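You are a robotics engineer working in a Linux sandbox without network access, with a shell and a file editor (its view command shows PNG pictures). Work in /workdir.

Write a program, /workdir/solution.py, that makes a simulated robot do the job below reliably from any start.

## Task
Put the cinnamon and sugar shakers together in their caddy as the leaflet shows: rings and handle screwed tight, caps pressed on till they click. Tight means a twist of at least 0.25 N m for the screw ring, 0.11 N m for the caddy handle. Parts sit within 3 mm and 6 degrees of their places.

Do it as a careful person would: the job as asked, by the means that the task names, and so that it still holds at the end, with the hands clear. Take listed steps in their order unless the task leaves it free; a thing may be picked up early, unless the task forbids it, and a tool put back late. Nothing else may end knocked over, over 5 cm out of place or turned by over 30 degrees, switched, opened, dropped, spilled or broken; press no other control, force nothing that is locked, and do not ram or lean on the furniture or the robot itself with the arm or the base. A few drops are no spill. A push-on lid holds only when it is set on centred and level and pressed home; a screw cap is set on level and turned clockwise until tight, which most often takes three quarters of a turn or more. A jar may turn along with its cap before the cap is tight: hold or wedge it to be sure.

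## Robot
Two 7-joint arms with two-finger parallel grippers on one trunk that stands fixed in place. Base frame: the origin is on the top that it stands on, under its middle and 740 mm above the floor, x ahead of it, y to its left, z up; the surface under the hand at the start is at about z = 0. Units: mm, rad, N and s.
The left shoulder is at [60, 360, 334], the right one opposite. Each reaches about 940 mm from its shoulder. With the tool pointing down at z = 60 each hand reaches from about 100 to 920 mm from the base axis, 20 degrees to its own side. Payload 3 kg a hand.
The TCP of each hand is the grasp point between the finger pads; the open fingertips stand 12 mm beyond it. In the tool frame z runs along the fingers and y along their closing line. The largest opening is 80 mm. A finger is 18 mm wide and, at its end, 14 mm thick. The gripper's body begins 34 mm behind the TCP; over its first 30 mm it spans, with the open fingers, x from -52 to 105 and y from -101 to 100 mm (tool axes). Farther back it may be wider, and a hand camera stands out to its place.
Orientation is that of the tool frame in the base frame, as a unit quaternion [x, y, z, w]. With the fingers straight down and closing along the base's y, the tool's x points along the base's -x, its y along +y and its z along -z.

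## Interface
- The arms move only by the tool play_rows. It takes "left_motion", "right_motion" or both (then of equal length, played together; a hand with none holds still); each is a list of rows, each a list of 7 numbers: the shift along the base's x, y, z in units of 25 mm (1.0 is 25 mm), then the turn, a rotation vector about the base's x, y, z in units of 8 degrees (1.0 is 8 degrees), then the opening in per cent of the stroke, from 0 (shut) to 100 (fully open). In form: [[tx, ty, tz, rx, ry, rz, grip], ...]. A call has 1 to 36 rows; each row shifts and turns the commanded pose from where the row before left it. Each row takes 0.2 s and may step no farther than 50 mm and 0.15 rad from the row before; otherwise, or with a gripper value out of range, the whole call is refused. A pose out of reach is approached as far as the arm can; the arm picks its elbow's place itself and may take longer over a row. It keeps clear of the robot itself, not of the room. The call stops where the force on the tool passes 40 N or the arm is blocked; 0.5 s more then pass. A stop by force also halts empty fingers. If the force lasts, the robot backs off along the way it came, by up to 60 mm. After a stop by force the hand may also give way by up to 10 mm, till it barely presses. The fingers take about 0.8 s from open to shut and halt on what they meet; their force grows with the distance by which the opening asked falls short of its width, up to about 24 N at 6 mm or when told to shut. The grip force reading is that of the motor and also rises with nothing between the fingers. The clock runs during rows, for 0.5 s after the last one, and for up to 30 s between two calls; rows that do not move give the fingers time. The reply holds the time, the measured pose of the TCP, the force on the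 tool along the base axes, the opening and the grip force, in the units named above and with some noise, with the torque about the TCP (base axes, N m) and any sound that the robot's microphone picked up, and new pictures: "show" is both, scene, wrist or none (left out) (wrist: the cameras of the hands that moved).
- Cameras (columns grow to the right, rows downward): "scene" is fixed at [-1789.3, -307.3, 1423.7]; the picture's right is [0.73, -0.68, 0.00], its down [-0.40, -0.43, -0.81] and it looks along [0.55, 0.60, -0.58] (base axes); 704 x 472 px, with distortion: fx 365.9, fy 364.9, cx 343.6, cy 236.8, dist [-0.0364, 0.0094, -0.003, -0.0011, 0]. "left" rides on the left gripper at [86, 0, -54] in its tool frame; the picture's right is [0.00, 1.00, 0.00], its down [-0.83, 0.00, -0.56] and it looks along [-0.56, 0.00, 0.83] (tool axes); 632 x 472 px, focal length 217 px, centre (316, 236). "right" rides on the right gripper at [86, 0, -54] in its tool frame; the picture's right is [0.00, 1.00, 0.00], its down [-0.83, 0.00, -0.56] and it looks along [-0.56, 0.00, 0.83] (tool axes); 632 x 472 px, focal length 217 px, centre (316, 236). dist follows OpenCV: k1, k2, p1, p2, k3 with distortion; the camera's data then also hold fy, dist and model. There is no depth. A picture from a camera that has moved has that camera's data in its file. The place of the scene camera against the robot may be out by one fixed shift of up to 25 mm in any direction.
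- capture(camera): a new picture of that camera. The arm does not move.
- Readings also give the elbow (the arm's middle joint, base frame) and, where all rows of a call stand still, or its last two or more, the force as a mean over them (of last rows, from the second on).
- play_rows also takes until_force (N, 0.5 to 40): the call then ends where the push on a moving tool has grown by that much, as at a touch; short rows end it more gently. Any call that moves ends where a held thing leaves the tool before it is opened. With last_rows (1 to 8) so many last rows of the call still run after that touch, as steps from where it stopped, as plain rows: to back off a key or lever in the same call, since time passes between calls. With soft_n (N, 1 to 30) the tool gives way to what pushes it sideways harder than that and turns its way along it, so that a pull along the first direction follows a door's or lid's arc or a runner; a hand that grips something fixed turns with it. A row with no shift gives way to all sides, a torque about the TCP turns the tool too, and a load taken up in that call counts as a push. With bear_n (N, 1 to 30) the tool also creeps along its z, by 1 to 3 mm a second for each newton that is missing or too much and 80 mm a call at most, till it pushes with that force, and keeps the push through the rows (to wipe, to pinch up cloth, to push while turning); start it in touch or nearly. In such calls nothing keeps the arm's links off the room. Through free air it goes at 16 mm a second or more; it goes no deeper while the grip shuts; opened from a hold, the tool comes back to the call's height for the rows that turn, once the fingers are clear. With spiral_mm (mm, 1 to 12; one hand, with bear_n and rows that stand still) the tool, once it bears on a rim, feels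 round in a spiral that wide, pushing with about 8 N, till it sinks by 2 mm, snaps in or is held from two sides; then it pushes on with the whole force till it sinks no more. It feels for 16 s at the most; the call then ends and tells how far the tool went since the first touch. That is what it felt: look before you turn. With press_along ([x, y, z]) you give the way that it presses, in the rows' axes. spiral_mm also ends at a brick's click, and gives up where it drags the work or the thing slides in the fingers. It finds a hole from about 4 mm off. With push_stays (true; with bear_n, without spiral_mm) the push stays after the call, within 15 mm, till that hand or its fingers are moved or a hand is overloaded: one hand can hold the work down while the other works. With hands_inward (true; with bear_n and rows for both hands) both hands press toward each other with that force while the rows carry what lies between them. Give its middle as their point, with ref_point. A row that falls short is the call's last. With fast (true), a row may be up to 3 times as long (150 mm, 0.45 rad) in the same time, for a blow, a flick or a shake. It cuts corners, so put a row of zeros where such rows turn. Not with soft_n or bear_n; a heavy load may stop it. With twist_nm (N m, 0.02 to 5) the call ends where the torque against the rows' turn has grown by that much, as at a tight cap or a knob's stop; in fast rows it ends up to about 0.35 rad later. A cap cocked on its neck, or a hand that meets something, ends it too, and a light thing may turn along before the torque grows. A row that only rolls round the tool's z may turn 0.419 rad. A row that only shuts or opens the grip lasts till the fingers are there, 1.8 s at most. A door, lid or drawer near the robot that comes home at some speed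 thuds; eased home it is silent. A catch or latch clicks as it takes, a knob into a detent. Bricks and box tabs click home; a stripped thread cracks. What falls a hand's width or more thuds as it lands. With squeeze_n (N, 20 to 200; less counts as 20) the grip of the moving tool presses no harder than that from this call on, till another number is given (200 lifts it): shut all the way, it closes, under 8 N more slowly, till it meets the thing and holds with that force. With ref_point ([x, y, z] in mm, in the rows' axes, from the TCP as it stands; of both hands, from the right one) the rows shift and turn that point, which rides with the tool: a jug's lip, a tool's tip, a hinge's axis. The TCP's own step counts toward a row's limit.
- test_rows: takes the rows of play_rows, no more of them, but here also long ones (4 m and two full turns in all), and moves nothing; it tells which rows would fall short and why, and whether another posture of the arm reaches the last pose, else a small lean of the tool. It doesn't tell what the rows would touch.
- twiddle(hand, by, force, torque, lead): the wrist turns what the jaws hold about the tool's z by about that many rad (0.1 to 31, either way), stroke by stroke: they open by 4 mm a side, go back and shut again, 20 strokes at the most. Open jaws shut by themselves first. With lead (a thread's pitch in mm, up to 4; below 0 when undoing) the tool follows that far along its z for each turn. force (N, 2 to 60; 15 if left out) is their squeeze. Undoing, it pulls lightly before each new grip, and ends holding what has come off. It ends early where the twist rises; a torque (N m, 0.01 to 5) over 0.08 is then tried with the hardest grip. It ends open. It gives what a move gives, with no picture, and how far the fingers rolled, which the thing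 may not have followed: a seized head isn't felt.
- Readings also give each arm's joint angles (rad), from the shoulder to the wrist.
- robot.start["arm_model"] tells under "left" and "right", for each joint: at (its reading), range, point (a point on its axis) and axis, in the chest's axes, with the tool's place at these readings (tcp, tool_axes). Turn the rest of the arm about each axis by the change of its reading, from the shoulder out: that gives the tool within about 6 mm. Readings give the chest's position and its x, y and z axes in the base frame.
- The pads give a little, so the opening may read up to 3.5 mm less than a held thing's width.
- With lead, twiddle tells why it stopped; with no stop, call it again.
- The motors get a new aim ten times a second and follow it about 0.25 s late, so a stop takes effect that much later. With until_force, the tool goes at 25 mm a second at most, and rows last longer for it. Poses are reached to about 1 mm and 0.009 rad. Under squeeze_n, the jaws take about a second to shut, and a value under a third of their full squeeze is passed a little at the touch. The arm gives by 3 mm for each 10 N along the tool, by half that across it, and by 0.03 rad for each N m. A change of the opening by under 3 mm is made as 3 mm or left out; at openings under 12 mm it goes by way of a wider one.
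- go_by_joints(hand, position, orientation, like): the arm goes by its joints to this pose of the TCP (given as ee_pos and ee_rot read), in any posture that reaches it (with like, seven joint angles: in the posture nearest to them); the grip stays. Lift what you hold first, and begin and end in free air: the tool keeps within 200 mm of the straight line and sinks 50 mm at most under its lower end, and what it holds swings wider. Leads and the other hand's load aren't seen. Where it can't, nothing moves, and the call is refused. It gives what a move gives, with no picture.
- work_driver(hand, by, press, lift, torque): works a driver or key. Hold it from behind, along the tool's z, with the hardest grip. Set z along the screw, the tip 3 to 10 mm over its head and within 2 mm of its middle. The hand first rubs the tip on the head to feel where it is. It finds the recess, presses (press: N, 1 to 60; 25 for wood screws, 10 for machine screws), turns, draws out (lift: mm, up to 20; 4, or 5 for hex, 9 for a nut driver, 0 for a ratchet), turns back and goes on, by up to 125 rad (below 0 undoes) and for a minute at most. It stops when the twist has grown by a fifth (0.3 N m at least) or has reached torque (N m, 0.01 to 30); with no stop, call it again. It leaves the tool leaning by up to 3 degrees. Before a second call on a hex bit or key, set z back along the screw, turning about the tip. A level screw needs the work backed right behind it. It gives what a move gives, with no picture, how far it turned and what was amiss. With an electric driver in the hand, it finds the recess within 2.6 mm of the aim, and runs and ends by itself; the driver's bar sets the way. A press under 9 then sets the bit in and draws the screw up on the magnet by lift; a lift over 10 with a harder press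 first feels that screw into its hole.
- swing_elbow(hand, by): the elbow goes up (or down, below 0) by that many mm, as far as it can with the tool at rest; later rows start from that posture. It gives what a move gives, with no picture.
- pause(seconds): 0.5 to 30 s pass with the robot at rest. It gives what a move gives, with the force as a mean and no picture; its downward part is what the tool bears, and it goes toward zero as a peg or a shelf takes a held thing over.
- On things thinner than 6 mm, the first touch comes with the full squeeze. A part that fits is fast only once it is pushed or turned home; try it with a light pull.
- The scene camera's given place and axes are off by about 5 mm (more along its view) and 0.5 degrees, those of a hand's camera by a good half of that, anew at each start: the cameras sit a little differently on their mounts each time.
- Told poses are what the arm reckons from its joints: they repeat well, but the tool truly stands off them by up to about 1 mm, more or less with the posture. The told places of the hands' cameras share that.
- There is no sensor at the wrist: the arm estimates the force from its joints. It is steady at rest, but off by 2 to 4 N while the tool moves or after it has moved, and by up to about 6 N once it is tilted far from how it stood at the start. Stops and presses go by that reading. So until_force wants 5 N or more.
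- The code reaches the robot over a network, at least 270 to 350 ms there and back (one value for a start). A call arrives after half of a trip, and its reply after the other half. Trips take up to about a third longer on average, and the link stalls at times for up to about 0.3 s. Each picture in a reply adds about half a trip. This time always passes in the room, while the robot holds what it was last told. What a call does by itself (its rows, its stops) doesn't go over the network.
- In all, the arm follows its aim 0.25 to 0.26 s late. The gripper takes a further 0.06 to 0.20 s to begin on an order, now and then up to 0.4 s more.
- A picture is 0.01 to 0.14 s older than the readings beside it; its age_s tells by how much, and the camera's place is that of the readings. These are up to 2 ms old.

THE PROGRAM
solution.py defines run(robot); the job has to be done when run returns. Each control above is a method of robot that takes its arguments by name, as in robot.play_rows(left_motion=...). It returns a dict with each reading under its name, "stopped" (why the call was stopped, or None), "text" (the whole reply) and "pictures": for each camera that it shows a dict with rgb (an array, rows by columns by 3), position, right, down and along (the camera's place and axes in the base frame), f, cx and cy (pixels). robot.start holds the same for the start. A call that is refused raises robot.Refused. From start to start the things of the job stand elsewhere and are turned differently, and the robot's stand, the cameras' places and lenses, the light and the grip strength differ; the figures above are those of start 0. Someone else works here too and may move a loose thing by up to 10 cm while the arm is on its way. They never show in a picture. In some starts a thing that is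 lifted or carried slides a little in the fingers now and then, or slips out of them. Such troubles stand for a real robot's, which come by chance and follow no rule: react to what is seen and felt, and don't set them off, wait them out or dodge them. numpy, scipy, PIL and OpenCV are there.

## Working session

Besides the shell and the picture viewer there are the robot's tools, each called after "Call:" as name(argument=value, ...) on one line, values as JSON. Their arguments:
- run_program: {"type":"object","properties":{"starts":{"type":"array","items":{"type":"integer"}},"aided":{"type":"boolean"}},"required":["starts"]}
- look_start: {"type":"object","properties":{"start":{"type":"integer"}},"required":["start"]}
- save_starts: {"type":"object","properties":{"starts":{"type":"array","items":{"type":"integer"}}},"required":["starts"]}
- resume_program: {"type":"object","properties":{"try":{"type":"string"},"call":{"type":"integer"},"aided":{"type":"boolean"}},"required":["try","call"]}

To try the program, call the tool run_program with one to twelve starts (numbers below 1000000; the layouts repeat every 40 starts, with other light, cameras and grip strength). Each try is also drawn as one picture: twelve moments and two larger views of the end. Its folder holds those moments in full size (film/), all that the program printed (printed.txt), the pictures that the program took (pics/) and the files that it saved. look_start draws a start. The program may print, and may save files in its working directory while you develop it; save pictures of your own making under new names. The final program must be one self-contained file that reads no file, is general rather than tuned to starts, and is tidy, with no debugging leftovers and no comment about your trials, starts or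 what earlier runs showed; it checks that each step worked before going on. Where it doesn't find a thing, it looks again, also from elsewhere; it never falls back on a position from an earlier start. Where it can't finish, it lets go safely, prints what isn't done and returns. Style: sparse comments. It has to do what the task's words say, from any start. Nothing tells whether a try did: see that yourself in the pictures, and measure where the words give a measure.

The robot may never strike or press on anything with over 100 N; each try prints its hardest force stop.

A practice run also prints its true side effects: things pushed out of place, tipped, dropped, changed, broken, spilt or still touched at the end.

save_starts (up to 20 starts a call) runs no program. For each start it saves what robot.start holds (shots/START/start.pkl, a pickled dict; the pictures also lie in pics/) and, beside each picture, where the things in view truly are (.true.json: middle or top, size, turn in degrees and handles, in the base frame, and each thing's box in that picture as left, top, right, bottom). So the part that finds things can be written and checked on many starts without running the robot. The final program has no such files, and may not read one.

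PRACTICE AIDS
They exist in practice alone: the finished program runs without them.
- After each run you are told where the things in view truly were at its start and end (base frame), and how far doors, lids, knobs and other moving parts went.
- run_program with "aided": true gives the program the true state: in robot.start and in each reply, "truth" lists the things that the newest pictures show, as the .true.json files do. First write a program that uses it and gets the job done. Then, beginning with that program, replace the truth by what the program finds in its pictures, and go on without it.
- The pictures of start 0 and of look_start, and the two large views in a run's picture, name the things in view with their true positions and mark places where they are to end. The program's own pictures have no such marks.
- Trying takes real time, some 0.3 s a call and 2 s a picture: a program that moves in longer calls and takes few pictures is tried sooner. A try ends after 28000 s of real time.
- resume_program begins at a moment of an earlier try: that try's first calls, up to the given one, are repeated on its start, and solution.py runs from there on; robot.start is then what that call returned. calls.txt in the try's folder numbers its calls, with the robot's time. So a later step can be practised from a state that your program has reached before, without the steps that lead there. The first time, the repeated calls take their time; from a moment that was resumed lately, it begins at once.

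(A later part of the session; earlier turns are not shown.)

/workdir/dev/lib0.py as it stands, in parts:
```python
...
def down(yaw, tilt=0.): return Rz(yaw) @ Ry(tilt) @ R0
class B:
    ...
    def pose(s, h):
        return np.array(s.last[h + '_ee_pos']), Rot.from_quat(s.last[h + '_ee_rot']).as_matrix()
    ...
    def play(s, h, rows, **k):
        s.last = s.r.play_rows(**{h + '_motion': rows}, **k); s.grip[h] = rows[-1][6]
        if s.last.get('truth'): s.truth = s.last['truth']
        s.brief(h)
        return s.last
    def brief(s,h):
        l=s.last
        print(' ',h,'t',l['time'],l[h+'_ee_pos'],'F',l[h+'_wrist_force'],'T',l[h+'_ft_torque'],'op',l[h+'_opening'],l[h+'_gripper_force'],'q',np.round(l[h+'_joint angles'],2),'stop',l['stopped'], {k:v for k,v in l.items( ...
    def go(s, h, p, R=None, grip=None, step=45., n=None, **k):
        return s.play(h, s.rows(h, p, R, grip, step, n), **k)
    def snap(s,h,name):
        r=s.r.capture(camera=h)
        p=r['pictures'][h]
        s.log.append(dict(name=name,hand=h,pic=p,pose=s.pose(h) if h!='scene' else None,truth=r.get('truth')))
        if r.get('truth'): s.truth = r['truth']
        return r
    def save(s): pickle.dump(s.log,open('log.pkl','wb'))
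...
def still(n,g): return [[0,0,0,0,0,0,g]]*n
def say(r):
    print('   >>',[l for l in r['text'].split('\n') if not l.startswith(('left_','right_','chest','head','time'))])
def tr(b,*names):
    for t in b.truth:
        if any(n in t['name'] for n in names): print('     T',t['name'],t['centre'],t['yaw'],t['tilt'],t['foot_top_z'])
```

View /workdir/pics/b.png

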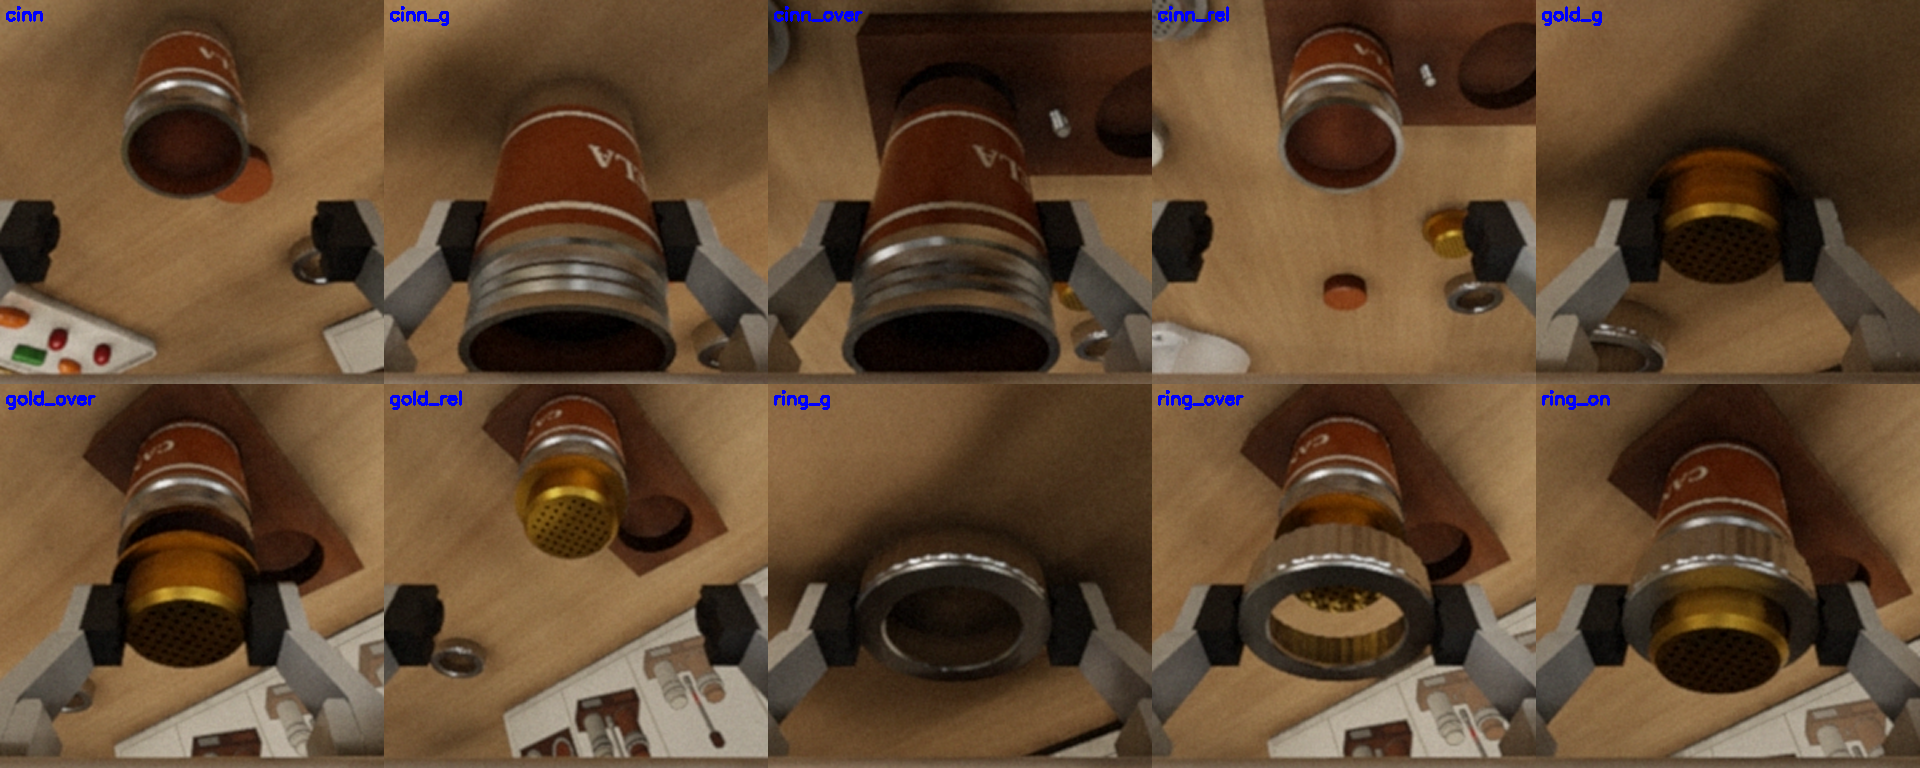

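```bash
cd /workdir; cat > dev/e3.py <<'E'
def run(robot):
    b=B(robot); b.grip['left']=0
    for i in range(8):
        r=b.play('left',[[0,0,0,0,0,-0.75,0]]*5+still(2,0),bear_n=8,twist_nm=0.4); say(r)
        b.snap('left',f't{i}'); tr(b,'cinn','gold','ring','shaker caddy')
        if r['stopped']: break
    b.save()
E
cat dev/lib0.py dev/e3.py > solution.py
```

```text
(no output)
```

Call:
resume_program(try="runs/005_start4", call=51, aided=true)

```text
start 4: the program ran to its end; ended at 104 s after 16 calls; force stops 0; side effects: duo ring1 is still touched; picture: runs/006_start4/film.png
truly, at the start (base frame, mm): shaker caddy middle [340.0, 49.0, 19.0], turned -6.0 degrees; cinnamon shaker middle [188.0, -172.0, 41.0], turned -20.0 degrees; gold sieve middle [370.0, -118.0, 12.0], turned -164.0 degrees; sugar shaker middle [104.0, 165.0, 41.0], turned 67.0 degrees; silver sieve middle [204.0, 96.0, 12.0], turned -48.0 degrees; screw ring middle [400.0, -224.0, 7.0], turned -164.0 degrees; brown cap middle [272.0, -207.0, 8.0], turned 159.0 degrees; screw ring middle [368.0, 389.0, 7.0], turned 180.0 degrees; white cap middle [148.0, 6.0, 8.0], turned -113.0 degrees; caddy handle middle [272.0, 174.0, 77.0], turned 90.0 degrees; leaflet middle [608.0, -87.0, 133.0], turned -88.0 degrees; handle holder middle [272.0, 174.0, 15.0], turned -90.0 degrees; candied cherry middle [373.0, -495.0, 14.0], turned 20.0 degrees; candied orange middle [374.0, -563.0, 12.0], turned -15.0 degrees; candied cherry middle [317.0, -498.0, 14.0], turned -1.0 degrees
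truly, at the end (base frame, mm): shaker caddy middle [340.0, 49.0, 19.0], turned -6.0 degrees; cinnamon shaker middle [295.0, 53.0, 49.0], turned -80.0 degrees; gold sieve middle [295.0, 52.0, 95.0], turned -173.0 degrees; sugar shaker middle [104.0, 165.0, 41.0], turned 67.0 degrees; silver sieve middle [204.0, 96.0, 12.0], turned -48.0 degrees; screw ring middle [295.0, 53.0, 89.0], turned -44.0 degrees; brown cap middle [272.0, -207.0, 8.0], turned 159.0 degrees; screw ring middle [368.0, 389.0, 7.0], turned 180.0 degrees; white cap middle [148.0, 6.0, 8.0], turned -113.0 degrees; caddy handle middle [272.0, 174.0, 77.0], turned 90.0 degrees; handle holder middle [272.0, 174.0, 15.0], turned -90.0 degrees; candied cherry middle [373.0, -495.0, 14.0], turned 20.0 degrees; leaflet middle [608.0, -87.0, 133.0], turned -88.0 degrees; candied cherry middle [317.0, -498.0, 14.0], turned -1.0 degrees; candied orange middle [374.0, -563.0, 12.0], turned -15.0 degrees; fruit dish middle [317.0, -530.0, 6.0], turned -90.0 degrees
 1.27  2.71 -0.83  0.46 -1.37] stop None {}
   >> ["left joints allow a turn about the tool's z of: [2.443, -3.84]"]
     T shaker caddy [340.0, 49.0, 19.0] -6.0 0 [0.0, 38.0]
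     T cinnamon shaker [295.0, 52.0, 49.0] -78.0 0 [8.0, 90.0]
     T gold sieve [295.0, 52.0, 95.0] -172.0 0 [84.0, 107.0]
     T screw ring [295.0, 52.0, 90.0] 76.0 0 [82.0, 97.0]
     T screw ring [368.0, 389.0, 7.0] 180.0 0 [0.0, 15.0]
  left t 95.0 [295.1, 52.6, 96.1] F [-2.0, -0.9, 8.9] T [0.1, -0.32, -0.01] op 55.4 31.8 q [-0.58  0.44  1.31  2.69 -0.96  0.53 -1.81] stop None {}
   >> ["left joints allow a turn about the tool's z of: [1.92, -4.363]"]
     T shaker caddy [340.0, 49.0, 19.0] -6.0 0 [0.0, 38.0]
     T cinnamon shaker [295.0, 53.0, 49.0] -78.0 0 [8.0, 90.0]
     T gold sieve [295.0, 52.0, 95.0] -172.0 0 [84.0, 107.0]
     T screw ring [295.0, 53.0, 89.0] 46.0 0 [82.0, 97.0]
     T screw ring [368.0, 389.0, 7.0] 180.0 0 [0.0, 15.0]
  left t 97.7 [295.0, 52.8, 95.9] F [2.5, -5.3, 6.1] T [0.37, 0.23, -0.07] op 55.4 31.5 q [-0.62  0.54  1.34  2.68 -1.08  0.6  -2.26] stop None {}
   >> ["left joints allow a turn about the tool's z of: [1.396, -4.887]"]
     T shaker caddy [340.0, 49.0, 19.0] -6.0 0 [0.0, 38.0]
     T cinnamon shaker [295.0, 53.0, 49.0] -79.0 0 [8.0, 90.0]
     T gold sieve [295.0, 52.0, 96.0] -172.0 0 [84.0, 107.0]
     T screw ring [295.0, 53.0, 89.0] 16.0 0 [82.0, 97.0]
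     T screw ring [368.0, 389.0, 7.0] 180.0 0 [0.0, 15.0]
  left t 100.9 [295.0, 52.5, 95.6] F [0.0, -2.6, 7.7] T [0.55, -0.06, 0.06] op 55.4 31.7 q [-0.65  0.63  1.36  2.67 -1.15  0.68 -2.74] stop None {}
   >> ["left joints allow a turn about the tool's z of: [0.873, -5.411]"]
     T shaker caddy [340.0, 49.0, 19.0] -6.0 0 [0.0, 38.0]
     T cinnamon shaker [295.0, 53.0, 49.0] -79.0 0 [8.0, 90.0]
     T gold sieve [295.0, 52.0, 95.0] -173.0 0 [84.0, 107.0]
     T screw ring [295.0, 52.0, 89.0] -14.0 0 [81.0, 96.0]
     T screw ring [368.0, 389.0, 7.0] 180.0 0 [0.0, 15.0]
  left t 103.6 [295.0, 52.6, 95.7] F [0.7, -1.3, 8.8] T [0.24, 0.01, -0.04] op 55.4 31.7 q [-0.67  0.71  1.37  2.66 -1.22  0.74 -3.23] stop None {}
   >> ["left joints allow a turn about the tool's z of: [0.349, -5.934]"]
     T shaker caddy [340.0, 49.0, 19.0] -6.0 0 [0.0, 38.0]
     T cinnamon shaker [295.0, 53.0, 49.0] -80.0 0 [8.0, 90.0]
     T gold sieve [295.0, 52.0, 95.0] -173.0 0 [84.0, 107.0]
     T screw ring [295.0, 53.0, 89.0] -44.0 0 [81.0, 96.0]
     T screw ring [368.0, 389.0, 7.0] 180.0 0 [0.0, 15.0]
```

```bash
cd /workdir; grep -v "shaker caddy\|368.0\|gold\|joints allow" runs/006_start4/printed.txt | cut -c1-150 | head -14;  cat > dev/e3.py <<'E'
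def run(robot):
    b=B(robot); b.grip['left']=0
    b.play('left',still(1,85))
    b.play('left',[[0,0,0,0,0,2.5,85]]*12)
    b.play('left',still(1,0))
    for i in range(8):
        r=b.play('left',[[0,0,0,0,0,-0.75,0]]*5+still(2,0),bear_n=8,twist_nm=0.4); say(r)
        b.snap('left',f't{i}'); tr(b,'cinn','gold','ring','shaker caddy')
        if r['stopped']: break
    b.save()
E
cat dev/lib0.py dev/e3.py > solution.py; tail -1 runs/006_start4/calls.txt
```

```text
  left t 83.2 [295.5, 52.8, 97.4] F [-1.2, -2.2, 9.2] T [0.33, -0.12, -0.1] op 55.4 31.9 q [-0.25  0.16  1.08  2.75 -0.42  0.35 -0.09] stop None {}
     T cinnamon shaker [296.0, 53.0, 49.0] -74.0 1 [8.0, 90.0]
     T screw ring [296.0, 53.0, 91.0] 166.0 1 [83.0, 98.0]
  left t 85.9 [295.4, 52.5, 97.1] F [0.3, 0.4, 11.8] T [0.4, 0.01, -0.09] op 55.4 32.3 q [-0.35  0.2   1.15  2.74 -0.54  0.37 -0.53] stop None {}
     T cinnamon shaker [296.0, 53.0, 49.0] -76.0 0 [8.0, 90.0]
     T screw ring [296.0, 52.0, 90.0] 136.0 0 [83.0, 98.0]
  left t 88.7 [295.0, 52.3, 96.8] F [1.5, -3.8, 4.7] T [0.22, -0.05, -0.04] op 55.4 32.1 q [-0.44  0.26  1.22  2.73 -0.68  0.4  -0.95] stop None {}
     T cinnamon shaker [295.0, 52.0, 49.0] -77.0 0 [8.0, 90.0]
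     T screw ring [295.0, 52.0, 90.0] 106.0 0 [83.0, 98.0]
  left t 91.5 [295.3, 52.1, 96.4] F [-1.3, -0.9, 10.9] T [0.31, 0.0, -0.2] op 55.4 31.9 q [-0.52  0.35  1.27  2.71 -0.83  0.46 -1.37] stop None {}
     T cinnamon shaker [295.0, 52.0, 49.0] -78.0 0 [8.0, 90.0]
     T screw ring [295.0, 52.0, 90.0] 76.0 0 [82.0, 97.0]
  left t 95.0 [295.1, 52.6, 96.1] F [-2.0, -0.9, 8.9] T [0.1, -0.32, -0.01] op 55.4 31.8 q [-0.58  0.44  1.31  2.69 -0.96  0.53 -1.81] stop None {}
     T cinnamon shaker [295.0, 53.0, 49.0] -78.0 0 [8.0, 90.0]
67 104.0 s capture
```

Call:
resume_program(try="runs/006_start4", call=67, aided=true)

```text
start 4: the program ran to its end; ended at 135 s after 19 calls; force stops 0; side effects: duo ring1 is still touched; picture: runs/007_start4/film.png
truly, at the start (base frame, mm): shaker caddy middle [340.0, 49.0, 19.0], turned -6.0 degrees; cinnamon shaker middle [188.0, -172.0, 41.0], turned -20.0 degrees; gold sieve middle [370.0, -118.0, 12.0], turned -164.0 degrees; sugar shaker middle [104.0, 165.0, 41.0], turned 67.0 degrees; silver sieve middle [204.0, 96.0, 12.0], turned -48.0 degrees; screw ring middle [400.0, -224.0, 7.0], turned -164.0 degrees; brown cap middle [272.0, -207.0, 8.0], turned 159.0 degrees; screw ring middle [368.0, 389.0, 7.0], turned 180.0 degrees; white cap middle [148.0, 6.0, 8.0], turned -113.0 degrees; caddy handle middle [272.0, 174.0, 77.0], turned 90.0 degrees; leaflet middle [608.0, -87.0, 133.0], turned -88.0 degrees; handle holder middle [272.0, 174.0, 15.0], turned -90.0 degrees; candied cherry middle [373.0, -495.0, 14.0], turned 20.0 degrees; candied orange middle [374.0, -563.0, 12.0], turned -15.0 degrees; candied cherry middle [317.0, -498.0, 14.0], turned -1.0 degrees
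truly, at the end (base frame, mm): shaker caddy middle [340.0, 49.0, 19.0], turned -6.0 degrees; cinnamon shaker middle [295.0, 53.0, 49.0], turned -85.0 degrees; gold sieve middle [294.0, 53.0, 96.0], turned -178.0 degrees; sugar shaker middle [104.0, 165.0, 41.0], turned 67.0 degrees; silver sieve middle [204.0, 96.0, 12.0], turned -48.0 degrees; screw ring middle [295.0, 53.0, 87.0], turned 76.0 degrees; brown cap middle [272.0, -207.0, 8.0], turned 159.0 degrees; screw ring middle [368.0, 389.0, 7.0], turned 180.0 degrees; white cap middle [148.0, 6.0, 8.0], turned -113.0 degrees; caddy handle middle [272.0, 174.0, 77.0], turned 90.0 degrees; handle holder middle [272.0, 174.0, 15.0], turned -90.0 degrees; candied cherry middle [373.0, -495.0, 14.0], turned 20.0 degrees; leaflet middle [608.0, -87.0, 133.0], turned -88.0 degrees; candied cherry middle [317.0, -498.0, 14.0], turned -1.0 degrees; candied orange middle [374.0, -563.0, 12.0], turned -15.0 degrees; fruit dish middle [317.0, -530.0, 6.0], turned -90.0 degrees
2.71 -0.78  0.42 -1.4 ] stop None {}
   >> ["left joints allow a turn about the tool's z of: [2.443, -3.84]"]
     T shaker caddy [340.0, 49.0, 19.0] -6.0 0 [0.0, 38.0]
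     T cinnamon shaker [296.0, 52.0, 49.0] -84.0 0 [8.0, 90.0]
     T gold sieve [295.0, 52.0, 96.0] -177.0 0 [84.0, 107.0]
     T screw ring [295.0, 52.0, 88.0] -164.0 0 [80.0, 96.0]
     T screw ring [368.0, 389.0, 7.0] 180.0 0 [0.0, 15.0]
  left t 125.8 [295.7, 52.5, 92.5] F [1.2, -2.9, 8.1] T [0.37, -0.14, -0.02] op 55.4 31.9 q [-0.51  0.39  1.25  2.7  -0.91  0.48 -1.84] stop None {}
   >> ["left joints allow a turn about the tool's z of: [1.92, -4.363]"]
     T shaker caddy [340.0, 49.0, 19.0] -6.0 0 [0.0, 38.0]
     T cinnamon shaker [295.0, 52.0, 49.0] -84.0 0 [8.0, 90.0]
     T gold sieve [295.0, 52.0, 96.0] -177.0 0 [84.0, 107.0]
     T screw ring [295.0, 53.0, 88.0] 166.0 0 [80.0, 95.0]
     T screw ring [368.0, 389.0, 7.0] 180.0 0 [0.0, 15.0]
  left t 128.5 [295.6, 52.3, 92.3] F [1.2, -4.3, 7.5] T [0.32, -0.16, -0.15] op 55.4 32.2 q [-0.57  0.49  1.29  2.68 -1.03  0.56 -2.29] stop None {}
   >> ["left joints allow a turn about the tool's z of: [1.396, -4.887]"]
     T shaker caddy [340.0, 49.0, 19.0] -6.0 0 [0.0, 38.0]
     T cinnamon shaker [295.0, 53.0, 49.0] -84.0 0 [8.0, 90.0]
     T gold sieve [295.0, 52.0, 96.0] -178.0 0 [84.0, 107.0]
     T screw ring [295.0, 53.0, 87.0] 136.0 0 [80.0, 95.0]
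     T screw ring [368.0, 389.0, 7.0] 180.0 0 [0.0, 15.0]
  left t 131.2 [295.3, 52.2, 92.0] F [0.9, -3.1, 10.0] T [0.39, -0.09, -0.02] op 55.4 31.6 q [-0.61  0.58  1.32  2.67 -1.12  0.62 -2.76] stop None {}
   >> ["left joints allow a turn about the tool's z of: [0.873, -5.411]"]
     T shaker caddy [340.0, 49.0, 19.0] -6.0 0 [0.0, 38.0]
     T cinnamon shaker [295.0, 53.0, 49.0] -84.0 0 [8.0, 90.0]
     T gold sieve [295.0, 52.0, 95.0] -178.0 0 [84.0, 107.0]
     T screw ring [295.0, 53.0, 87.0] 106.0 0 [80.0, 94.0]
     T screw ring [368.0, 389.0, 7.0] 180.0 0 [0.0, 15.0]
  left t 133.9 [294.7, 52.6, 91.9] F [1.3, -3.7, 8.0] T [0.33, 0.2, -0.06] op 55.4 31.8 q [-0.64  0.66  1.34  2.66 -1.19  0.69 -3.24] stop None {}
   >> ["left joints allow a turn about the tool's z of: [0.349, -5.934]"]
     T shaker caddy [340.0, 49.0, 19.0] -6.0 0 [0.0, 38.0]
     T cinnamon shaker [295.0, 53.0, 49.0] -85.0 0 [8.0, 90.0]
     T gold sieve [294.0, 53.0, 96.0] -178.0 0 [84.0, 107.0]
     T screw ring [295.0, 53.0, 87.0] 76.0 0 [79.0, 94.0]
     T screw ring [368.0, 389.0, 7.0] 180.0 0 [0.0, 15.0]
```

```bash
cd /workdir; cat > dev/e3.py <<'E'
def run(robot):
    b=B(robot); b.grip['left']=0
    b.play('left',still(1,85))
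    b.play('left',[[0,0,0,0,0,2.5,85]]*12)
    b.play('left',still(1,0))
    for i,f in enumerate([8,8,8,15,20,25,30,30]):
        print('F',f)
        r=b.play('left',[[0,0,0,0,0,-0.75,0]]*5+still(2,0),bear_n=f,twist_nm=0.6)
        b.snap('left',f't{i}'); print([(t['name'][:6],t['centre'],t['yaw']) for t in b.truth if abs(t['centre'][1]-50)<10])
        if r['stopped']: break
    b.save()
E
cat dev/lib0.py dev/e3.py > solution.py; tail -1 runs/007_start4/calls.txt
```

```text
86 134.2 s capture
```

Call:
resume_program(try="runs/007_start4", call=86, aided=true)

```text
start 4: the program ran to its end; ended at 162 s after 17 calls; force stops 0; side effects: duo ring1 is still touched; picture: runs/008_start4/film.png
truly, at the start (base frame, mm): shaker caddy middle [340.0, 49.0, 19.0], turned -6.0 degrees; cinnamon shaker middle [188.0, -172.0, 41.0], turned -20.0 degrees; gold sieve middle [370.0, -118.0, 12.0], turned -164.0 degrees; sugar shaker middle [104.0, 165.0, 41.0], turned 67.0 degrees; silver sieve middle [204.0, 96.0, 12.0], turned -48.0 degrees; screw ring middle [400.0, -224.0, 7.0], turned -164.0 degrees; brown cap middle [272.0, -207.0, 8.0], turned 159.0 degrees; screw ring middle [368.0, 389.0, 7.0], turned 180.0 degrees; white cap middle [148.0, 6.0, 8.0], turned -113.0 degrees; caddy handle middle [272.0, 174.0, 77.0], turned 90.0 degrees; leaflet middle [608.0, -87.0, 133.0], turned -88.0 degrees; handle holder middle [272.0, 174.0, 15.0], turned -90.0 degrees; candied cherry middle [373.0, -495.0, 14.0], turned 20.0 degrees; candied orange middle [374.0, -563.0, 12.0], turned -15.0 degrees; candied cherry middle [317.0, -498.0, 14.0], turned -1.0 degrees
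truly, at the end (base frame, mm): shaker caddy middle [340.0, 49.0, 19.0], turned -6.0 degrees; cinnamon shaker middle [297.0, 53.0, 49.0], turned 172.0 degrees; gold sieve middle [297.0, 53.0, 96.0], turned 77.0 degrees; sugar shaker middle [104.0, 165.0, 41.0], turned 67.0 degrees; silver sieve middle [204.0, 96.0, 12.0], turned -48.0 degrees; screw ring middle [297.0, 53.0, 86.0], turned -107.0 degrees; brown cap middle [272.0, -207.0, 8.0], turned 159.0 degrees; screw ring middle [368.0, 389.0, 7.0], turned 180.0 degrees; white cap middle [148.0, 6.0, 8.0], turned -113.0 degrees; caddy handle middle [272.0, 174.0, 77.0], turned 90.0 degrees; handle holder middle [272.0, 174.0, 15.0], turned -90.0 degrees; candied cherry middle [373.0, -495.0, 14.0], turned 20.0 degrees; leaflet middle [608.0, -87.0, 133.0], turned -88.0 degrees; candied cherry middle [317.0, -498.0, 14.0], turned -1.0 degrees; candied orange middle [374.0, -563.0, 12.0], turned -15.0 degrees; fruit dish middle [317.0, -530.0, 6.0], turned -90.0 degrees
03  0.14  0.81  2.75 -0.32  0.31  0.37] stop None {}
  left t 141.3 [294.9, 53.1, 89.7] F [-2.5, -3.3, 0.7] T [0.33, -0.21, 0.01] op 55.4 31.9 q [ 0.03  0.14  0.81  2.75 -0.33  0.31  0.37] stop None {}
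F 8
  left t 143.5 [295.4, 52.2, 89.2] F [-1.2, -0.7, 7.4] T [0.26, 0.09, -0.08] op 55.4 31.9 q [-0.06  0.16  0.88  2.75 -0.41  0.31 -0.1 ] stop None {}
[('shaker', [340.0, 49.0, 19.0], -6.0), ('cinnam', [296.0, 52.0, 49.0], -89.0), ('gold s', [295.0, 52.0, 95.0], 177.0), ('screw ', [296.0, 52.0, 87.0], 46.0)]
F 8
  left t 146.2 [295.3, 52.3, 89.0] F [0.2, -2.2, 9.2] T [0.24, -0.07, -0.02] op 55.4 31.7 q [-0.16  0.19  0.96  2.74 -0.5   0.33 -0.56] stop None {}
[('shaker', [340.0, 49.0, 19.0], -6.0), ('cinnam', [296.0, 52.0, 49.0], -90.0), ('gold s', [295.0, 52.0, 95.0], 177.0), ('screw ', [296.0, 52.0, 86.0], 16.0)]
F 8
  left t 149.3 [295.1, 52.4, 88.8] F [0.6, -2.6, 7.0] T [0.37, 0.09, -0.01] op 55.4 32.0 q [-0.26  0.23  1.04  2.73 -0.61  0.35 -1.  ] stop None {}
[('shaker', [340.0, 49.0, 19.0], -6.0), ('cinnam', [296.0, 52.0, 49.0], -97.0), ('gold s', [295.0, 52.0, 95.0], 169.0), ('screw ', [295.0, 52.0, 86.0], -14.0)]
F 15
  left t 152.5 [296.2, 52.5, 88.0] F [-0.2, -3.3, 13.7] T [0.35, -0.15, -0.02] op 55.4 31.4 q [-0.35  0.29  1.11  2.71 -0.74  0.39 -1.43] stop None {}
[('shaker', [340.0, 49.0, 19.0], -6.0), ('cinnam', [297.0, 52.0, 49.0], -125.0), ('gold s', [296.0, 52.0, 95.0], 141.0), ('screw ', [297.0, 52.0, 86.0], -42.0)]
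F 20
  left t 156.1 [296.2, 52.5, 88.0] F [3.6, -0.2, 20.9] T [0.52, 0.38, 0.07] op 55.4 32.0 q [-0.43  0.36  1.18  2.7  -0.87  0.44 -1.86] stop None {}
[('shaker', [340.0, 49.0, 19.0], -6.0), ('cinnam', [297.0, 52.0, 49.0], -154.0), ('gold s', [296.0, 52.0, 95.0], 112.0), ('screw ', [297.0, 52.0, 86.0], -72.0)]
F 25
  left t 159.2 [296.2, 52.7, 88.0] F [2.5, 1.5, 23.8] T [0.37, -0.1, -0.1] op 55.4 32.2 q [-0.5   0.43  1.23  2.69 -0.99  0.5  -2.3 ] stop None {}
[('shaker', [340.0, 49.0, 19.0], -6.0), ('cinnam', [297.0, 52.0, 49.0], 176.0), ('gold s', [297.0, 53.0, 95.0], 82.0), ('screw ', [297.0, 52.0, 86.0], -102.0)]
F 30
  left t 161.0 [297.0, 52.8, 88.2] F [-1.7, -0.6, 7.1] T [0.44, -0.09, -0.1] op 55.4 31.5 q [-0.52  0.45  1.24  2.68 -1.    0.51 -2.4 ] stop stopped in row 3 (left hand): the torque grew by the amount asked; the commanded pose is now the measured one {}
[('shaker', [340.0, 49.0, 19.0], -6.0), ('cinnam', [297.0, 53.0, 49.0], 172.0), ('gold s', [297.0, 53.0, 96.0], 77.0), ('screw ', [297.0, 53.0, 86.0], -107.0)]
```

```bash
cd /workdir; cat > dev/e4.py <<'E'
def run(robot):
    b=B(robot)
    b.go('right',[420,-330,400],down(0))
    b.go('left',[380,100,380],down(0))
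    def shot(n):
        b.snap('right',n); b.log[-1]['other']=b.pose('left'); b.log[-1]['read']={k:v for k,v in b.last.items() if k not in('pictures','truth')}
    # camera looks level along +y
    b.go('right',[400,-200,400],down(np.radians(90),np.radians(-20)))
    b.go('right',[380,-130,480],down(np.radians(90),np.radians(-56)))
    shot('side')
    b.go('left',[380,100,380],down(np.radians(-90)))
    shot('back')
    b.play('left',still(1,0)); shot('back0'); b.play('left',still(1,100))
    b.go('left',[380,100,380],down(np.radians(0)))
    b.go('left',[380,100,380],down(np.radians(90)))
    shot('front')
    b.save()
E
cat dev/lib0.py dev/e4.py > solution.py
```

```text
(no output)
```

Call:
run_program(starts=[4])

```text
start 4: the program ran to its end; ended at 24 s after 13 calls; force stops 0; side effects: none; picture: runs/009_start4/film.png
truly, at the start (base frame, mm): shaker caddy middle [340.0, 49.0, 19.0], turned -6.0 degrees; cinnamon shaker middle [188.0, -172.0, 41.0], turned -20.0 degrees; gold sieve middle [370.0, -118.0, 12.0], turned -164.0 degrees; sugar shaker middle [104.0, 165.0, 41.0], turned 67.0 degrees; silver sieve middle [204.0, 96.0, 12.0], turned -48.0 degrees; screw ring middle [400.0, -224.0, 7.0], turned -164.0 degrees; brown cap middle [272.0, -207.0, 8.0], turned 159.0 degrees; screw ring middle [368.0, 389.0, 7.0], turned 180.0 degrees; white cap middle [148.0, 6.0, 8.0], turned -113.0 degrees; caddy handle middle [272.0, 174.0, 77.0], turned 90.0 degrees; leaflet middle [608.0, -87.0, 133.0], turned -88.0 degrees; handle holder middle [272.0, 174.0, 15.0], turned -90.0 degrees; candied cherry middle [373.0, -495.0, 14.0], turned 20.0 degrees; candied orange middle [374.0, -563.0, 12.0], turned -15.0 degrees; candied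 cherry middle [317.0, -498.0, 14.0], turned -1.0 degrees
truly, at the end (base frame, mm): shaker caddy middle [340.0, 49.0, 19.0], turned -6.0 degrees; cinnamon shaker middle [188.0, -172.0, 41.0], turned -20.0 degrees; gold sieve middle [370.0, -118.0, 12.0], turned -164.0 degrees; sugar shaker middle [104.0, 165.0, 41.0], turned 67.0 degrees; silver sieve middle [204.0, 96.0, 12.0], turned -48.0 degrees; screw ring middle [400.0, -224.0, 7.0], turned -164.0 degrees; brown cap middle [272.0, -207.0, 8.0], turned 159.0 degrees; screw ring middle [368.0, 389.0, 7.0], turned 180.0 degrees; white cap middle [148.0, 6.0, 8.0], turned -113.0 degrees; caddy handle middle [272.0, 174.0, 77.0], turned 90.0 degrees; handle holder middle [272.0, 174.0, 15.0], turned -90.0 degrees; leaflet middle [608.0, -87.0, 133.0], turned -88.0 degrees
  right t 1.7 [420.1, -330.3, 399.5] F [0.9, 0.1, 1.0] T [0.03, -0.02, 0.01] op 80.0 0.1 q [ 0.07 -0.63  0.01  2.49  0.    1.27  0.08] stop None {}
  left t 3.5 [379.6, 100.4, 379.9] F [0.4, -2.0, -0.5] T [0.32, 0.14, -0.22] op 80.0 0.0 q [ 0.07 -0.53  0.53  2.4   0.27  1.22  0.45] stop None {}
  right t 6.9 [399.7, -199.2, 400.1] F [-0.6, -1.7, 1.3] T [0.09, -0.21, 0.09] op 80.0 0.1 q [ 0.63 -0.68 -0.28  2.56  0.17  1.11 -1.24] stop None {}
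  right t 8.7 [380.3, -130.4, 479.7] F [0.1, -0.9, 1.7] T [-0.21, -0.26, 0.01] op 80.0 0.1 q [ 0.86 -0.85 -0.44  2.62  0.66  0.9  -1.4 ] stop None {}
  left t 12.6 [380.3, 99.8, 379.9] F [-0.5, -2.7, 0.0] T [0.22, 0.08, 0.03] op 80.0 0.0 q [ 0.39 -0.46  0.26  2.4   0.12  1.19 -1.  ] stop None {}
  left t 14.9 [380.4, 99.9, 379.9] F [-0.6, -2.4, -0.2] T [0.2, 0.05, 0.03] op 0.0 25.4 q [ 0.39 -0.46  0.26  2.4   0.12  1.19 -1.  ] stop None {}
  left t 17.2 [380.4, 99.9, 379.8] F [-0.5, -2.5, -0.2] T [0.21, 0.05, 0.01] op 80.0 0.1 q [ 0.39 -0.46  0.26  2.4   0.12  1.19 -1.  ] stop None {}
  left t 20.5 [380.5, 100.0, 379.8] F [-0.8, -2.4, 0.2] T [0.31, -0.17, -0.14] op 80.0 0.0 q [ 0.08 -0.52  0.52  2.4   0.26  1.22  0.46] stop None {}
  left t 23.7 [380.4, 100.3, 379.6] F [-1.1, -3.4, 0.2] T [0.29, -0.26, -0.01] op 80.0 0.0 q [-0.25 -0.66  0.78  2.38  0.46  1.3   1.85] stop None {}
```

```bash
cd /workdir; python3 - <<'E'
import pickle,cv2,numpy as np
L=pickle.load(open('runs/009_start4/log.pkl','rb'))
D={l['name']:l for l in L}
ims=[]
for n,ax in(('side',0),('back',1),('front',1)):
    l=D[n]; p=l['pic']; t,R=l['other']
    u,v=np.meshgrid(np.arange(-150,150,.5),np.arange(-240,40,.5))
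    P=t+u[...,None]*R[:,ax]+v[...,None]*R[:,2]
    Q=P-p['position']; z=Q@p['along']
    x=p['cx']+p['f']*(Q@p['right'])/z; y=p['cy']+p['f']*(Q@p['down'])/z
    im=cv2.remap(p['rgb'][:,:,::-1],x.astype('f4'),y.astype('f4'),cv2.INTER_CUBIC)
    for g in range(-150,150,50): cv2.line(im,((g+150)*2,0),((g+150)*2,560),(0,200,0),1); cv2.putText(im,str(g),((g+150)*2,555),0,.5,(0,0,255))
    for g in range(-200,40,50): cv2.line(im,(0,(g+240)*2),(600,(g+240)*2),(0,200,0),1); cv2.putText(im,str(g),(0,(g+240)*2),0,.5,(0,0,255))
    ims.append(im); print(np.round(R.T@(p['position']-t)))
cv2.imwrite('pics/b.png',np.hstack(ims))
E
```

```text
[  -1. -324.  -59.]
[-324.    3.  -60.]
[324.  -2. -61.]
```

View /workdir/pics/b.png

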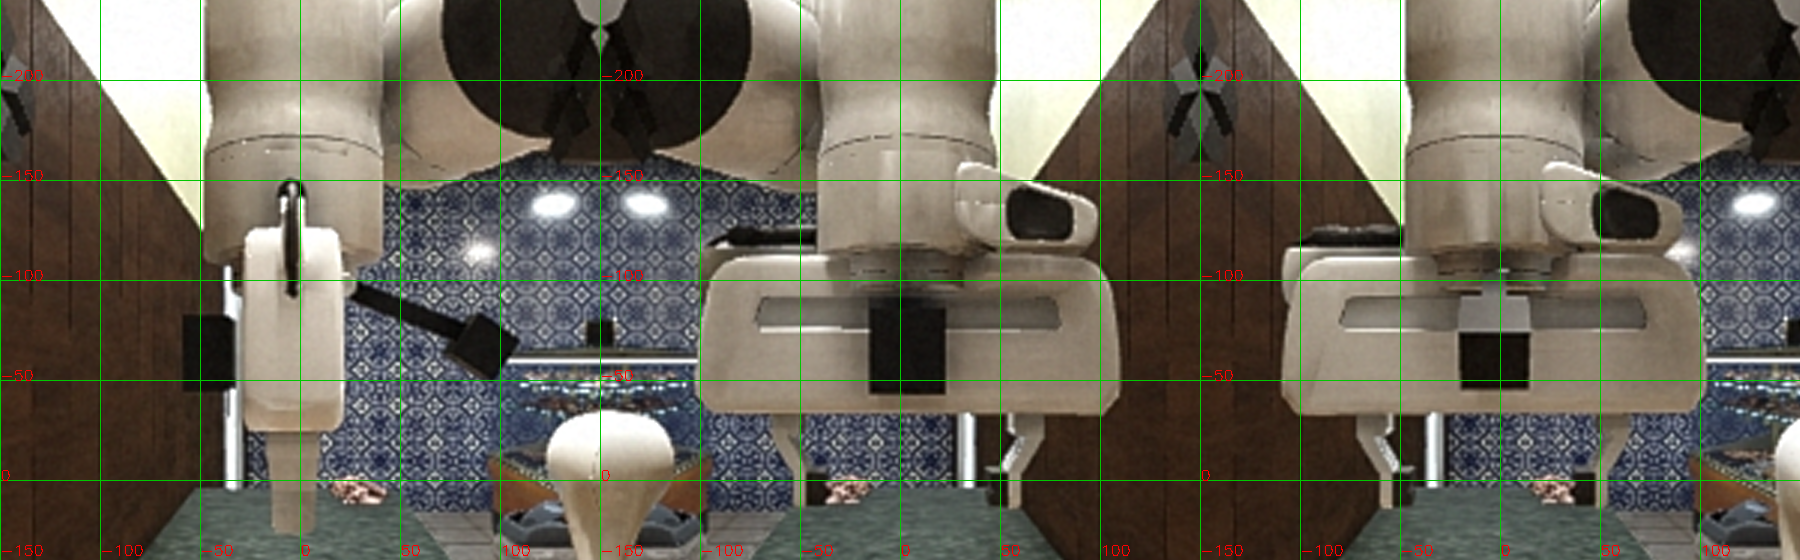

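```bash
cd /workdir; cat > dev/kin0.py <<'E'
import numpy as np,pickle
from scipy.spatial.transform import Rotation as Rot
class Arm:
    def __init__(s,start,h):
        m=start['arm_model'][h]; C=np.array(start['chest axes']).T; c=np.array(start['chest position'])
        s.at=np.array(m['at']); s.lo,s.hi=np.array(m['range']).T
        s.pt=np.array(m['point'])@C.T+c; ax=np.array(m['axis'])@C.T; s.ax=ax/np.linalg.norm(ax,axis=1)[:,None]
        s.tcp=C@m['tcp']+c; s.R=Rot.from_matrix(C@np.array(m['tool_axes']).T).as_matrix()
    def fk(s,q):
        n=len(q); R=np.tile(np.eye(3),(n,1,1)); t=np.zeros((n,3)); P=[];A=[]
        for i in range(7):
            p=R@s.pt[i]+t; a=R@s.ax[i]; P.append(p);A.append(a)
            R=R@Rot.from_rotvec(np.outer(q[:,i]-s.at[i],s.ax[i])).as_matrix(); t=p-R@s.pt[i]
        return R@s.tcp+t,R@s.R,np.stack(P,1),np.stack(A,1)
    def ik(s,p,R,q,it=60,m=.1):
        q=q.copy(); mid=(s.lo+s.hi)/2; half=(s.hi-s.lo)/2
        for k in range(it):
            t,Rt,P,A=s.fk(q)
            e=np.c_[(p-t)/400,Rot.from_matrix(R@Rt.transpose(0,2,1)).as_rotvec()]
            J=np.concatenate([np.cross(A,t[:,None]-P)/400,A],2).transpose(0,2,1)
            Ji=J.transpose(0,2,1)@np.linalg.inv(J@J.transpose(0,2,1)+1e-3*np.eye(6))
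            u=(q-mid)/half; g=-0.25*u**7*(k<it-8)
            dq=(Ji@(e-(J@g[...,None])[...,0])[...,None])[...,0]+g
            q=np.clip(q+dq/np.maximum(1,np.abs(dq).max(1)/.4)[:,None],s.lo+m,s.hi-m)
        return q,np.linalg.norm(e,axis=1)<.004,P
E
cat > dev/map.py <<'E'
import sys; sys.path.insert(0,'dev')
from kin0 import *; from lib0 import down
st=pickle.load(open('shots/4/start.pkl','rb')); a=Arm(st,'right')
rng=np.random.default_rng(0)
az=np.arange(0,360,15)
for pitch in (12,):
  print('pitch',pitch,'az',az)
  for x in (120,200,280,360,420):
    for y in (-400,-200,-100,0,100,200,360):
        K=10
        R=np.array([down(np.radians(z),0)@np.eye(3) for z in az])
        # camera up, tool heading az
        R=np.array([Rot.from_euler('z',z+180,degrees=True).as_matrix()@Rot.from_euler('y',90-pitch,degrees=True).as_matrix()@np.diag([-1,1,-1.]) for z in az])
        assert R[0][2,0]>0 and R[0][0,2]>0
        R=np.repeat(R,K,0); q0=np.array([0.5,0.3,0,2.2,0,1,0])+rng.normal(size=(len(R),7))*[.6,.3,.8,.2,1.5,.5,1.5]
        q0=np.clip(q0,a.lo+.1,a.hi-.1)
        q,ok,P=a.ik(np.array([x,y,62.]),R,q0)
        w=P[:,4]; ok&=(w[:,2]>85)&(P[:,3,2]>200)&(np.hypot(*(P[:,6,:2]-[60,-360]).T)>170)&(np.hypot(*(w[:,:2]-[60,-360]).T)>170)
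        mg=np.where(ok,np.minimum(q-a.lo,a.hi-q).min(1),-1).reshape(-1,K).max(1)
        print(f'{x:4d}{y:5d} ',' '.join(' .' if m<0 else f'{int(m*10):2d}' for m in mg))
E
time python3 dev/map.py
```

```text
pitch 12 az [  0  15  30  45  60  75  90 105 120 135 150 165 180 195 210 225 240 255
 270 285 300 315 330 345]
 120 -400   .  .  .  .  .  .  .  .  .  .  .  .  .  .  .  .  .  .  .  .  .  .  .  .
 120 -200   .  .  .  .  .  .  .  .  .  .  2  3  3  5  5  5  5  5  5  5  5  4  3  2
 120 -100   3  2  1  .  .  .  .  .  1  2  3  4  5  7  7  8  8  8  8  8  7  7  6  5
 120    0   6  4  3  2  1  1  1  2  2  3  4  6  7  9  9  9  9  8  8  9  9  9  8  7
 120  100   8  7  5  5  3  1  3  4  5  5  7  8  9  8  8  7  6  6  6  6  7  8  8  9
 120  200   8  9  8  7  4  .  1  4  7  8  9  9  8  6  5  3  .  .  .  .  2  5  6  7
 120  360   4  6  7  7  4  .  .  4  7  8  7  5  2  .  .  .  .  .  .  .  .  .  .  .
 200 -400   .  .  .  .  .  3  3  3  4  5  4  5  4  4  3  3  3  2  .  .  .  .  .  .
 200 -200   .  .  .  .  .  .  .  1  2  3  4  5  5  6  6  6  7  6  6  5  4  3  3  1
 200 -100   2  1  1  .  .  .  1  1  2  3  5  6  7  8  8  9  9  9  9  8  7  6  5  4
 200    0   5  4  3  2  1  2  2  3  3  5  6  8  9  9  9  8  8  8  8  9  9  9  8  6
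 200  100   8  6  5  5  3  2  4  5  6  7  8  9  9  8  7  6  5  5  5  6  7  8  9  9
 200  200   9  9  8  5  2  .  2  6  8  9  9  8  7  5  3  .  .  .  .  .  3  5  6  8
 200  360   5  6  7  7  3  .  1  6  8  7  6  4  .  .  .  .  .  .  .  .  .  .  .  .
 280 -400   .  .  .  1  2  3  4  5  6  7  7  7  7  6  6  6  5  4  3  2  1  .  .  .
 280 -200   .  .  .  .  .  1  1  3  4  5  6  7  8  8  8  8  8  8  7  6  5  4  2  1
 280 -100   2  1  1  .  1  1  2  3  4  5  7  8  9  9  9  9  9  9  9  9  8  6  5  4
 280    0   5  4  3  2  2  3  4  4  5  6  8  9  9  8  8  7  7  7  8  8  9  9  8  6
 280  100   8  6  5  4  1  2  5  6  7  8  9  8  7  6  5  4  4  4  5  6  7  8  9  9
 280  200   9  9  7  4  .  1  4  8  9  9  8  7  5  3  .  .  .  .  .  .  2  5  7  8
 280  360   5  6  7  5  2  .  3  7  7  6  4  .  .  .  .  .  .  .  .  .  .  .  .  1
 360 -400   .  .  1  2  3  4  6  7  8  9  9  9  9  9  8  8  7  6  4  3  2  1  .  .
 360 -200   1  1  1  1  2  2  3  5  6  7  9  9  9  9  9  9  9  9  8  7  6  4  3  2
 360 -100   3  3  2  2  2  3  3  5  6  8  9  9  8  8  8  8  8  8  9  9  8  7  5  4
 360    0   5  4  4  1  3  4  5  6  7  9  9  8  7  7  6  6  6  6  7  8  9  9  8  7
 360  100   8  7  5  1  1  3  7  8  9  9  8  7  6  4  .  .  .  .  3  5  6  8  8  9
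 360  200   9  8  6  2  .  2  6  8  9  8  7  5  2  .  .  .  .  .  .  .  .  5  6  8
 360  360   4  6  7  5  .  .  5  7  6  4  .  .  .  .  .  .  .  .  .  .  .  .  .  .
 420 -400   1  1  2  3  4  6  7  8  9  9  9  9  9  9  9  9  8  7  6  4  3  3  2  1
 420 -200   2  2  2  2  3  4  5  6  8  9  9  9  8  8  8  8  8  9  9  8  6  5  4  3
 420 -100   4  3  2  3  4  4  5  6  8  9  9  8  7  7  7  7  7  7  8  9  9  7  6  5
 420    0   6  6  3  1  3  5  6  7  9  9  8  7  6  5  4  4  4  5  6  7  8  9  9  7
 420  100   9  8  3  1  1  3  8  9  9  8  7  6  4  .  .  .  .  .  .  4  6  7  8  9
 420  200   8  8  6  1  .  2  6  9  8  7  5  3  .  .  .  .  .  .  .  .  .  4  6  7
 420  360   4  5  6  4  .  2  6  6  5  2  .  .  .  .  .  .  .  .  .  .  .  .  .  .
real	0m2.586s
user	0m2.616s
sys	0m0.065s
```

```bash
cd /workdir; cat > dev/e5.py <<'E'
def run(robot):
    b=B(robot); b.grip['left']=0
    rad=np.radians
    c=np.array([296.,52.5,0])
    b.play('left',still(1,90))
    b.go('left',c+[0,0,200])
    ar=Arm(robot.start if 'arm_model' in robot.start else pickle.load(open('/workdir/shots/4/start.pkl','rb')),'right')
    al=Arm(pickle.load(open('/workdir/shots/4/start.pkl','rb')),'left')
    rng=np.random.default_rng(0)
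    def best(a,p,R):
        q0=np.clip(np.array([0.5,0.3,0,2.2,0,1,0])+rng.normal(size=(40,7))*[.6,.3,.8,.2,1.5,.5,1.5],a.lo+.1,a.hi-.1)
        q,ok,P=a.ik(p,np.repeat(R[None],40,0),q0)
        ok&=(P[:,4,2]>85)&(P[:,3,2]>200)
        mg=np.where(ok,np.minimum(q-a.lo,a.hi-q).min(1),-1); i=mg.argmax(); print('ik',mg[i],q[i].round(2),P[i,3].round(),P[i,4].round()); return q[i]
    def gj(h,p,R,q):
        b.last=robot.go_by_joints(hand=h,position=list(p),orientation=list(Rot.from_matrix(R).as_quat()),like=list(q)); b.brief(h); say(b.last)
    Rt=down(rad(95),rad(28)); p=c+[0,0,220]
    gj('left',p,Rt,best(al,c+[0,0,90],Rt))
    az=rad(80); u=np.array([np.cos(az),np.sin(az),0]); Rh=down(az+np.pi,rad(80))
    p=c-u*70+[0,0,150]
    gj('right',p,Rh,best(ar,c+[0,0,60],Rh))
    b.snap('right','h0')
    b.go('right',c-u*60+[0,0,62],Rh,step=20)
    b.snap('right','h1')
    b.go('right',c-u*3+[0,0,60],Rh,grip=85,step=10)
    b.snap('right','h2')
    b.play('right',still(1,0))
    b.go('left',c+[0,0,150],Rt,grip=85,step=10)
    b.snap('left','t0')
    say(b.go('left',c+[0,0,91],Rt,grip=85,step=5))
    b.snap('left','t1'); b.snap('right','h3'); b.snap('scene','s')
    b.save()
E
cat dev/lib0.py dev/kin0.py dev/e5.py > solution.py
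```

```text
(no output)
```

Call:
resume_program(try="runs/008_start4", call=97, aided=true)

```text
start 4: the program ran to its end; ended at 181 s after 16 calls; force stops 0; side effects: duo cinnamon is still touched; picture: runs/010_start4/film.png
truly, at the start (base frame, mm): shaker caddy middle [340.0, 49.0, 19.0], turned -6.0 degrees; cinnamon shaker middle [188.0, -172.0, 41.0], turned -20.0 degrees; gold sieve middle [370.0, -118.0, 12.0], turned -164.0 degrees; sugar shaker middle [104.0, 165.0, 41.0], turned 67.0 degrees; silver sieve middle [204.0, 96.0, 12.0], turned -48.0 degrees; screw ring middle [400.0, -224.0, 7.0], turned -164.0 degrees; brown cap middle [272.0, -207.0, 8.0], turned 159.0 degrees; screw ring middle [368.0, 389.0, 7.0], turned 180.0 degrees; white cap middle [148.0, 6.0, 8.0], turned -113.0 degrees; caddy handle middle [272.0, 174.0, 77.0], turned 90.0 degrees; leaflet middle [608.0, -87.0, 133.0], turned -88.0 degrees; handle holder middle [272.0, 174.0, 15.0], turned -90.0 degrees; candied cherry middle [373.0, -495.0, 14.0], turned 20.0 degrees; candied orange middle [374.0, -563.0, 12.0], turned -15.0 degrees; candied cherry middle [317.0, -498.0, 14.0], turned -1.0 degrees
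truly, at the end (base frame, mm): shaker caddy middle [340.0, 49.0, 19.0], turned -6.0 degrees; cinnamon shaker middle [296.0, 53.0, 49.0], turned -125.0 degrees; gold sieve middle [295.0, 53.0, 95.0], turned 141.0 degrees; sugar shaker middle [104.0, 165.0, 41.0], turned 67.0 degrees; silver sieve middle [204.0, 96.0, 12.0], turned -48.0 degrees; screw ring middle [296.0, 53.0, 86.0], turned -42.0 degrees; screw ring middle [368.0, 389.0, 7.0], turned 180.0 degrees; white cap middle [148.0, 6.0, 8.0], turned -113.0 degrees; caddy handle middle [272.0, 174.0, 77.0], turned 90.0 degrees; handle holder middle [272.0, 174.0, 15.0], turned -90.0 degrees; leaflet middle [608.0, -87.0, 133.0], turned -88.0 degrees
  left t 154.7 [296.2, 52.5, 88.1] F [-0.9, -4.1, 0.9] T [0.32, -0.12, -0.14] op 72.5 0.0 q [-0.35  0.29  1.11  2.71 -0.74  0.39 -1.43] stop None {}
  left t 156.3 [293.8, 53.4, 197.0] F [-0.5, -2.1, 0.5] T [0.14, -0.02, -0.25] op 72.5 0.1 q [-1.19  0.51  2.03  2.71 -0.67  0.79 -1.47] stop None {}
ik 0.40906399862447707 [0.03 0.23 0.94 2.63 2.11 0.08 0.48] [177. 290. 631.] [253.  77. 310.]
  left t 161.5 [295.8, 52.7, 220.4] F [-0.2, -3.3, -1.0] T [0.5, 0.1, -0.2] op 72.5 0.0 q [ 0.05 -0.61  0.92  2.85  1.37  0.72  1.52] stop None {}
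   >> []
ik 0.5080163374894733 [-0.43  1.09  0.95  2.53  2.31  0.79 -0.66] [ 363. -424.  438.] [ 316. -146.  165.]
  right t 165.7 [283.8, -16.7, 150.2] F [0.1, -2.3, 1.1] T [-0.18, -0.05, 0.06] op 80.0 0.1 q [-0.84  0.74  1.3   2.83  2.29  0.77 -0.41] stop None {}
   >> []
  right t 168.2 [285.8, -6.6, 61.5] F [-0.7, -1.0, 3.9] T [-0.57, -0.15, 0.08] op 80.0 0.0 q [-0.53  0.96  0.89  2.67  2.19  0.87 -0.57] stop None {}
  right t 170.7 [295.4, 49.9, 61.1] F [-0.9, -1.8, 2.4] T [-0.43, -0.24, -0.01] op 67.9 0.0 q [-0.38  1.01  0.92  2.55  2.32  0.85 -0.6 ] stop None {}
  right t 173.2 [295.6, 49.6, 61.1] F [-0.5, -2.1, 2.0] T [-0.34, -0.19, 0.0] op 49.0 31.6 q [-0.38  1.01  0.92  2.55  2.32  0.85 -0.59] stop None {}
  left t 175.6 [296.1, 52.0, 150.0] F [-0.4, -1.9, 1.0] T [0.33, 0.16, 0.12] op 68.4 0.0 q [-0.07 -0.25  1.1   2.8   1.62  0.41  1.2 ] stop None {}
  left t 179.3 [296.4, 52.2, 91.0] F [-1.2, -2.8, 3.6] T [0.22, 0.07, 0.1] op 68.4 0.0 q [0.02 0.23 0.95 2.62 2.13 0.08 0.46] stop None {}
   >> ["left joints allow a turn about the tool's z of: [4.189, -2.443]"]
```

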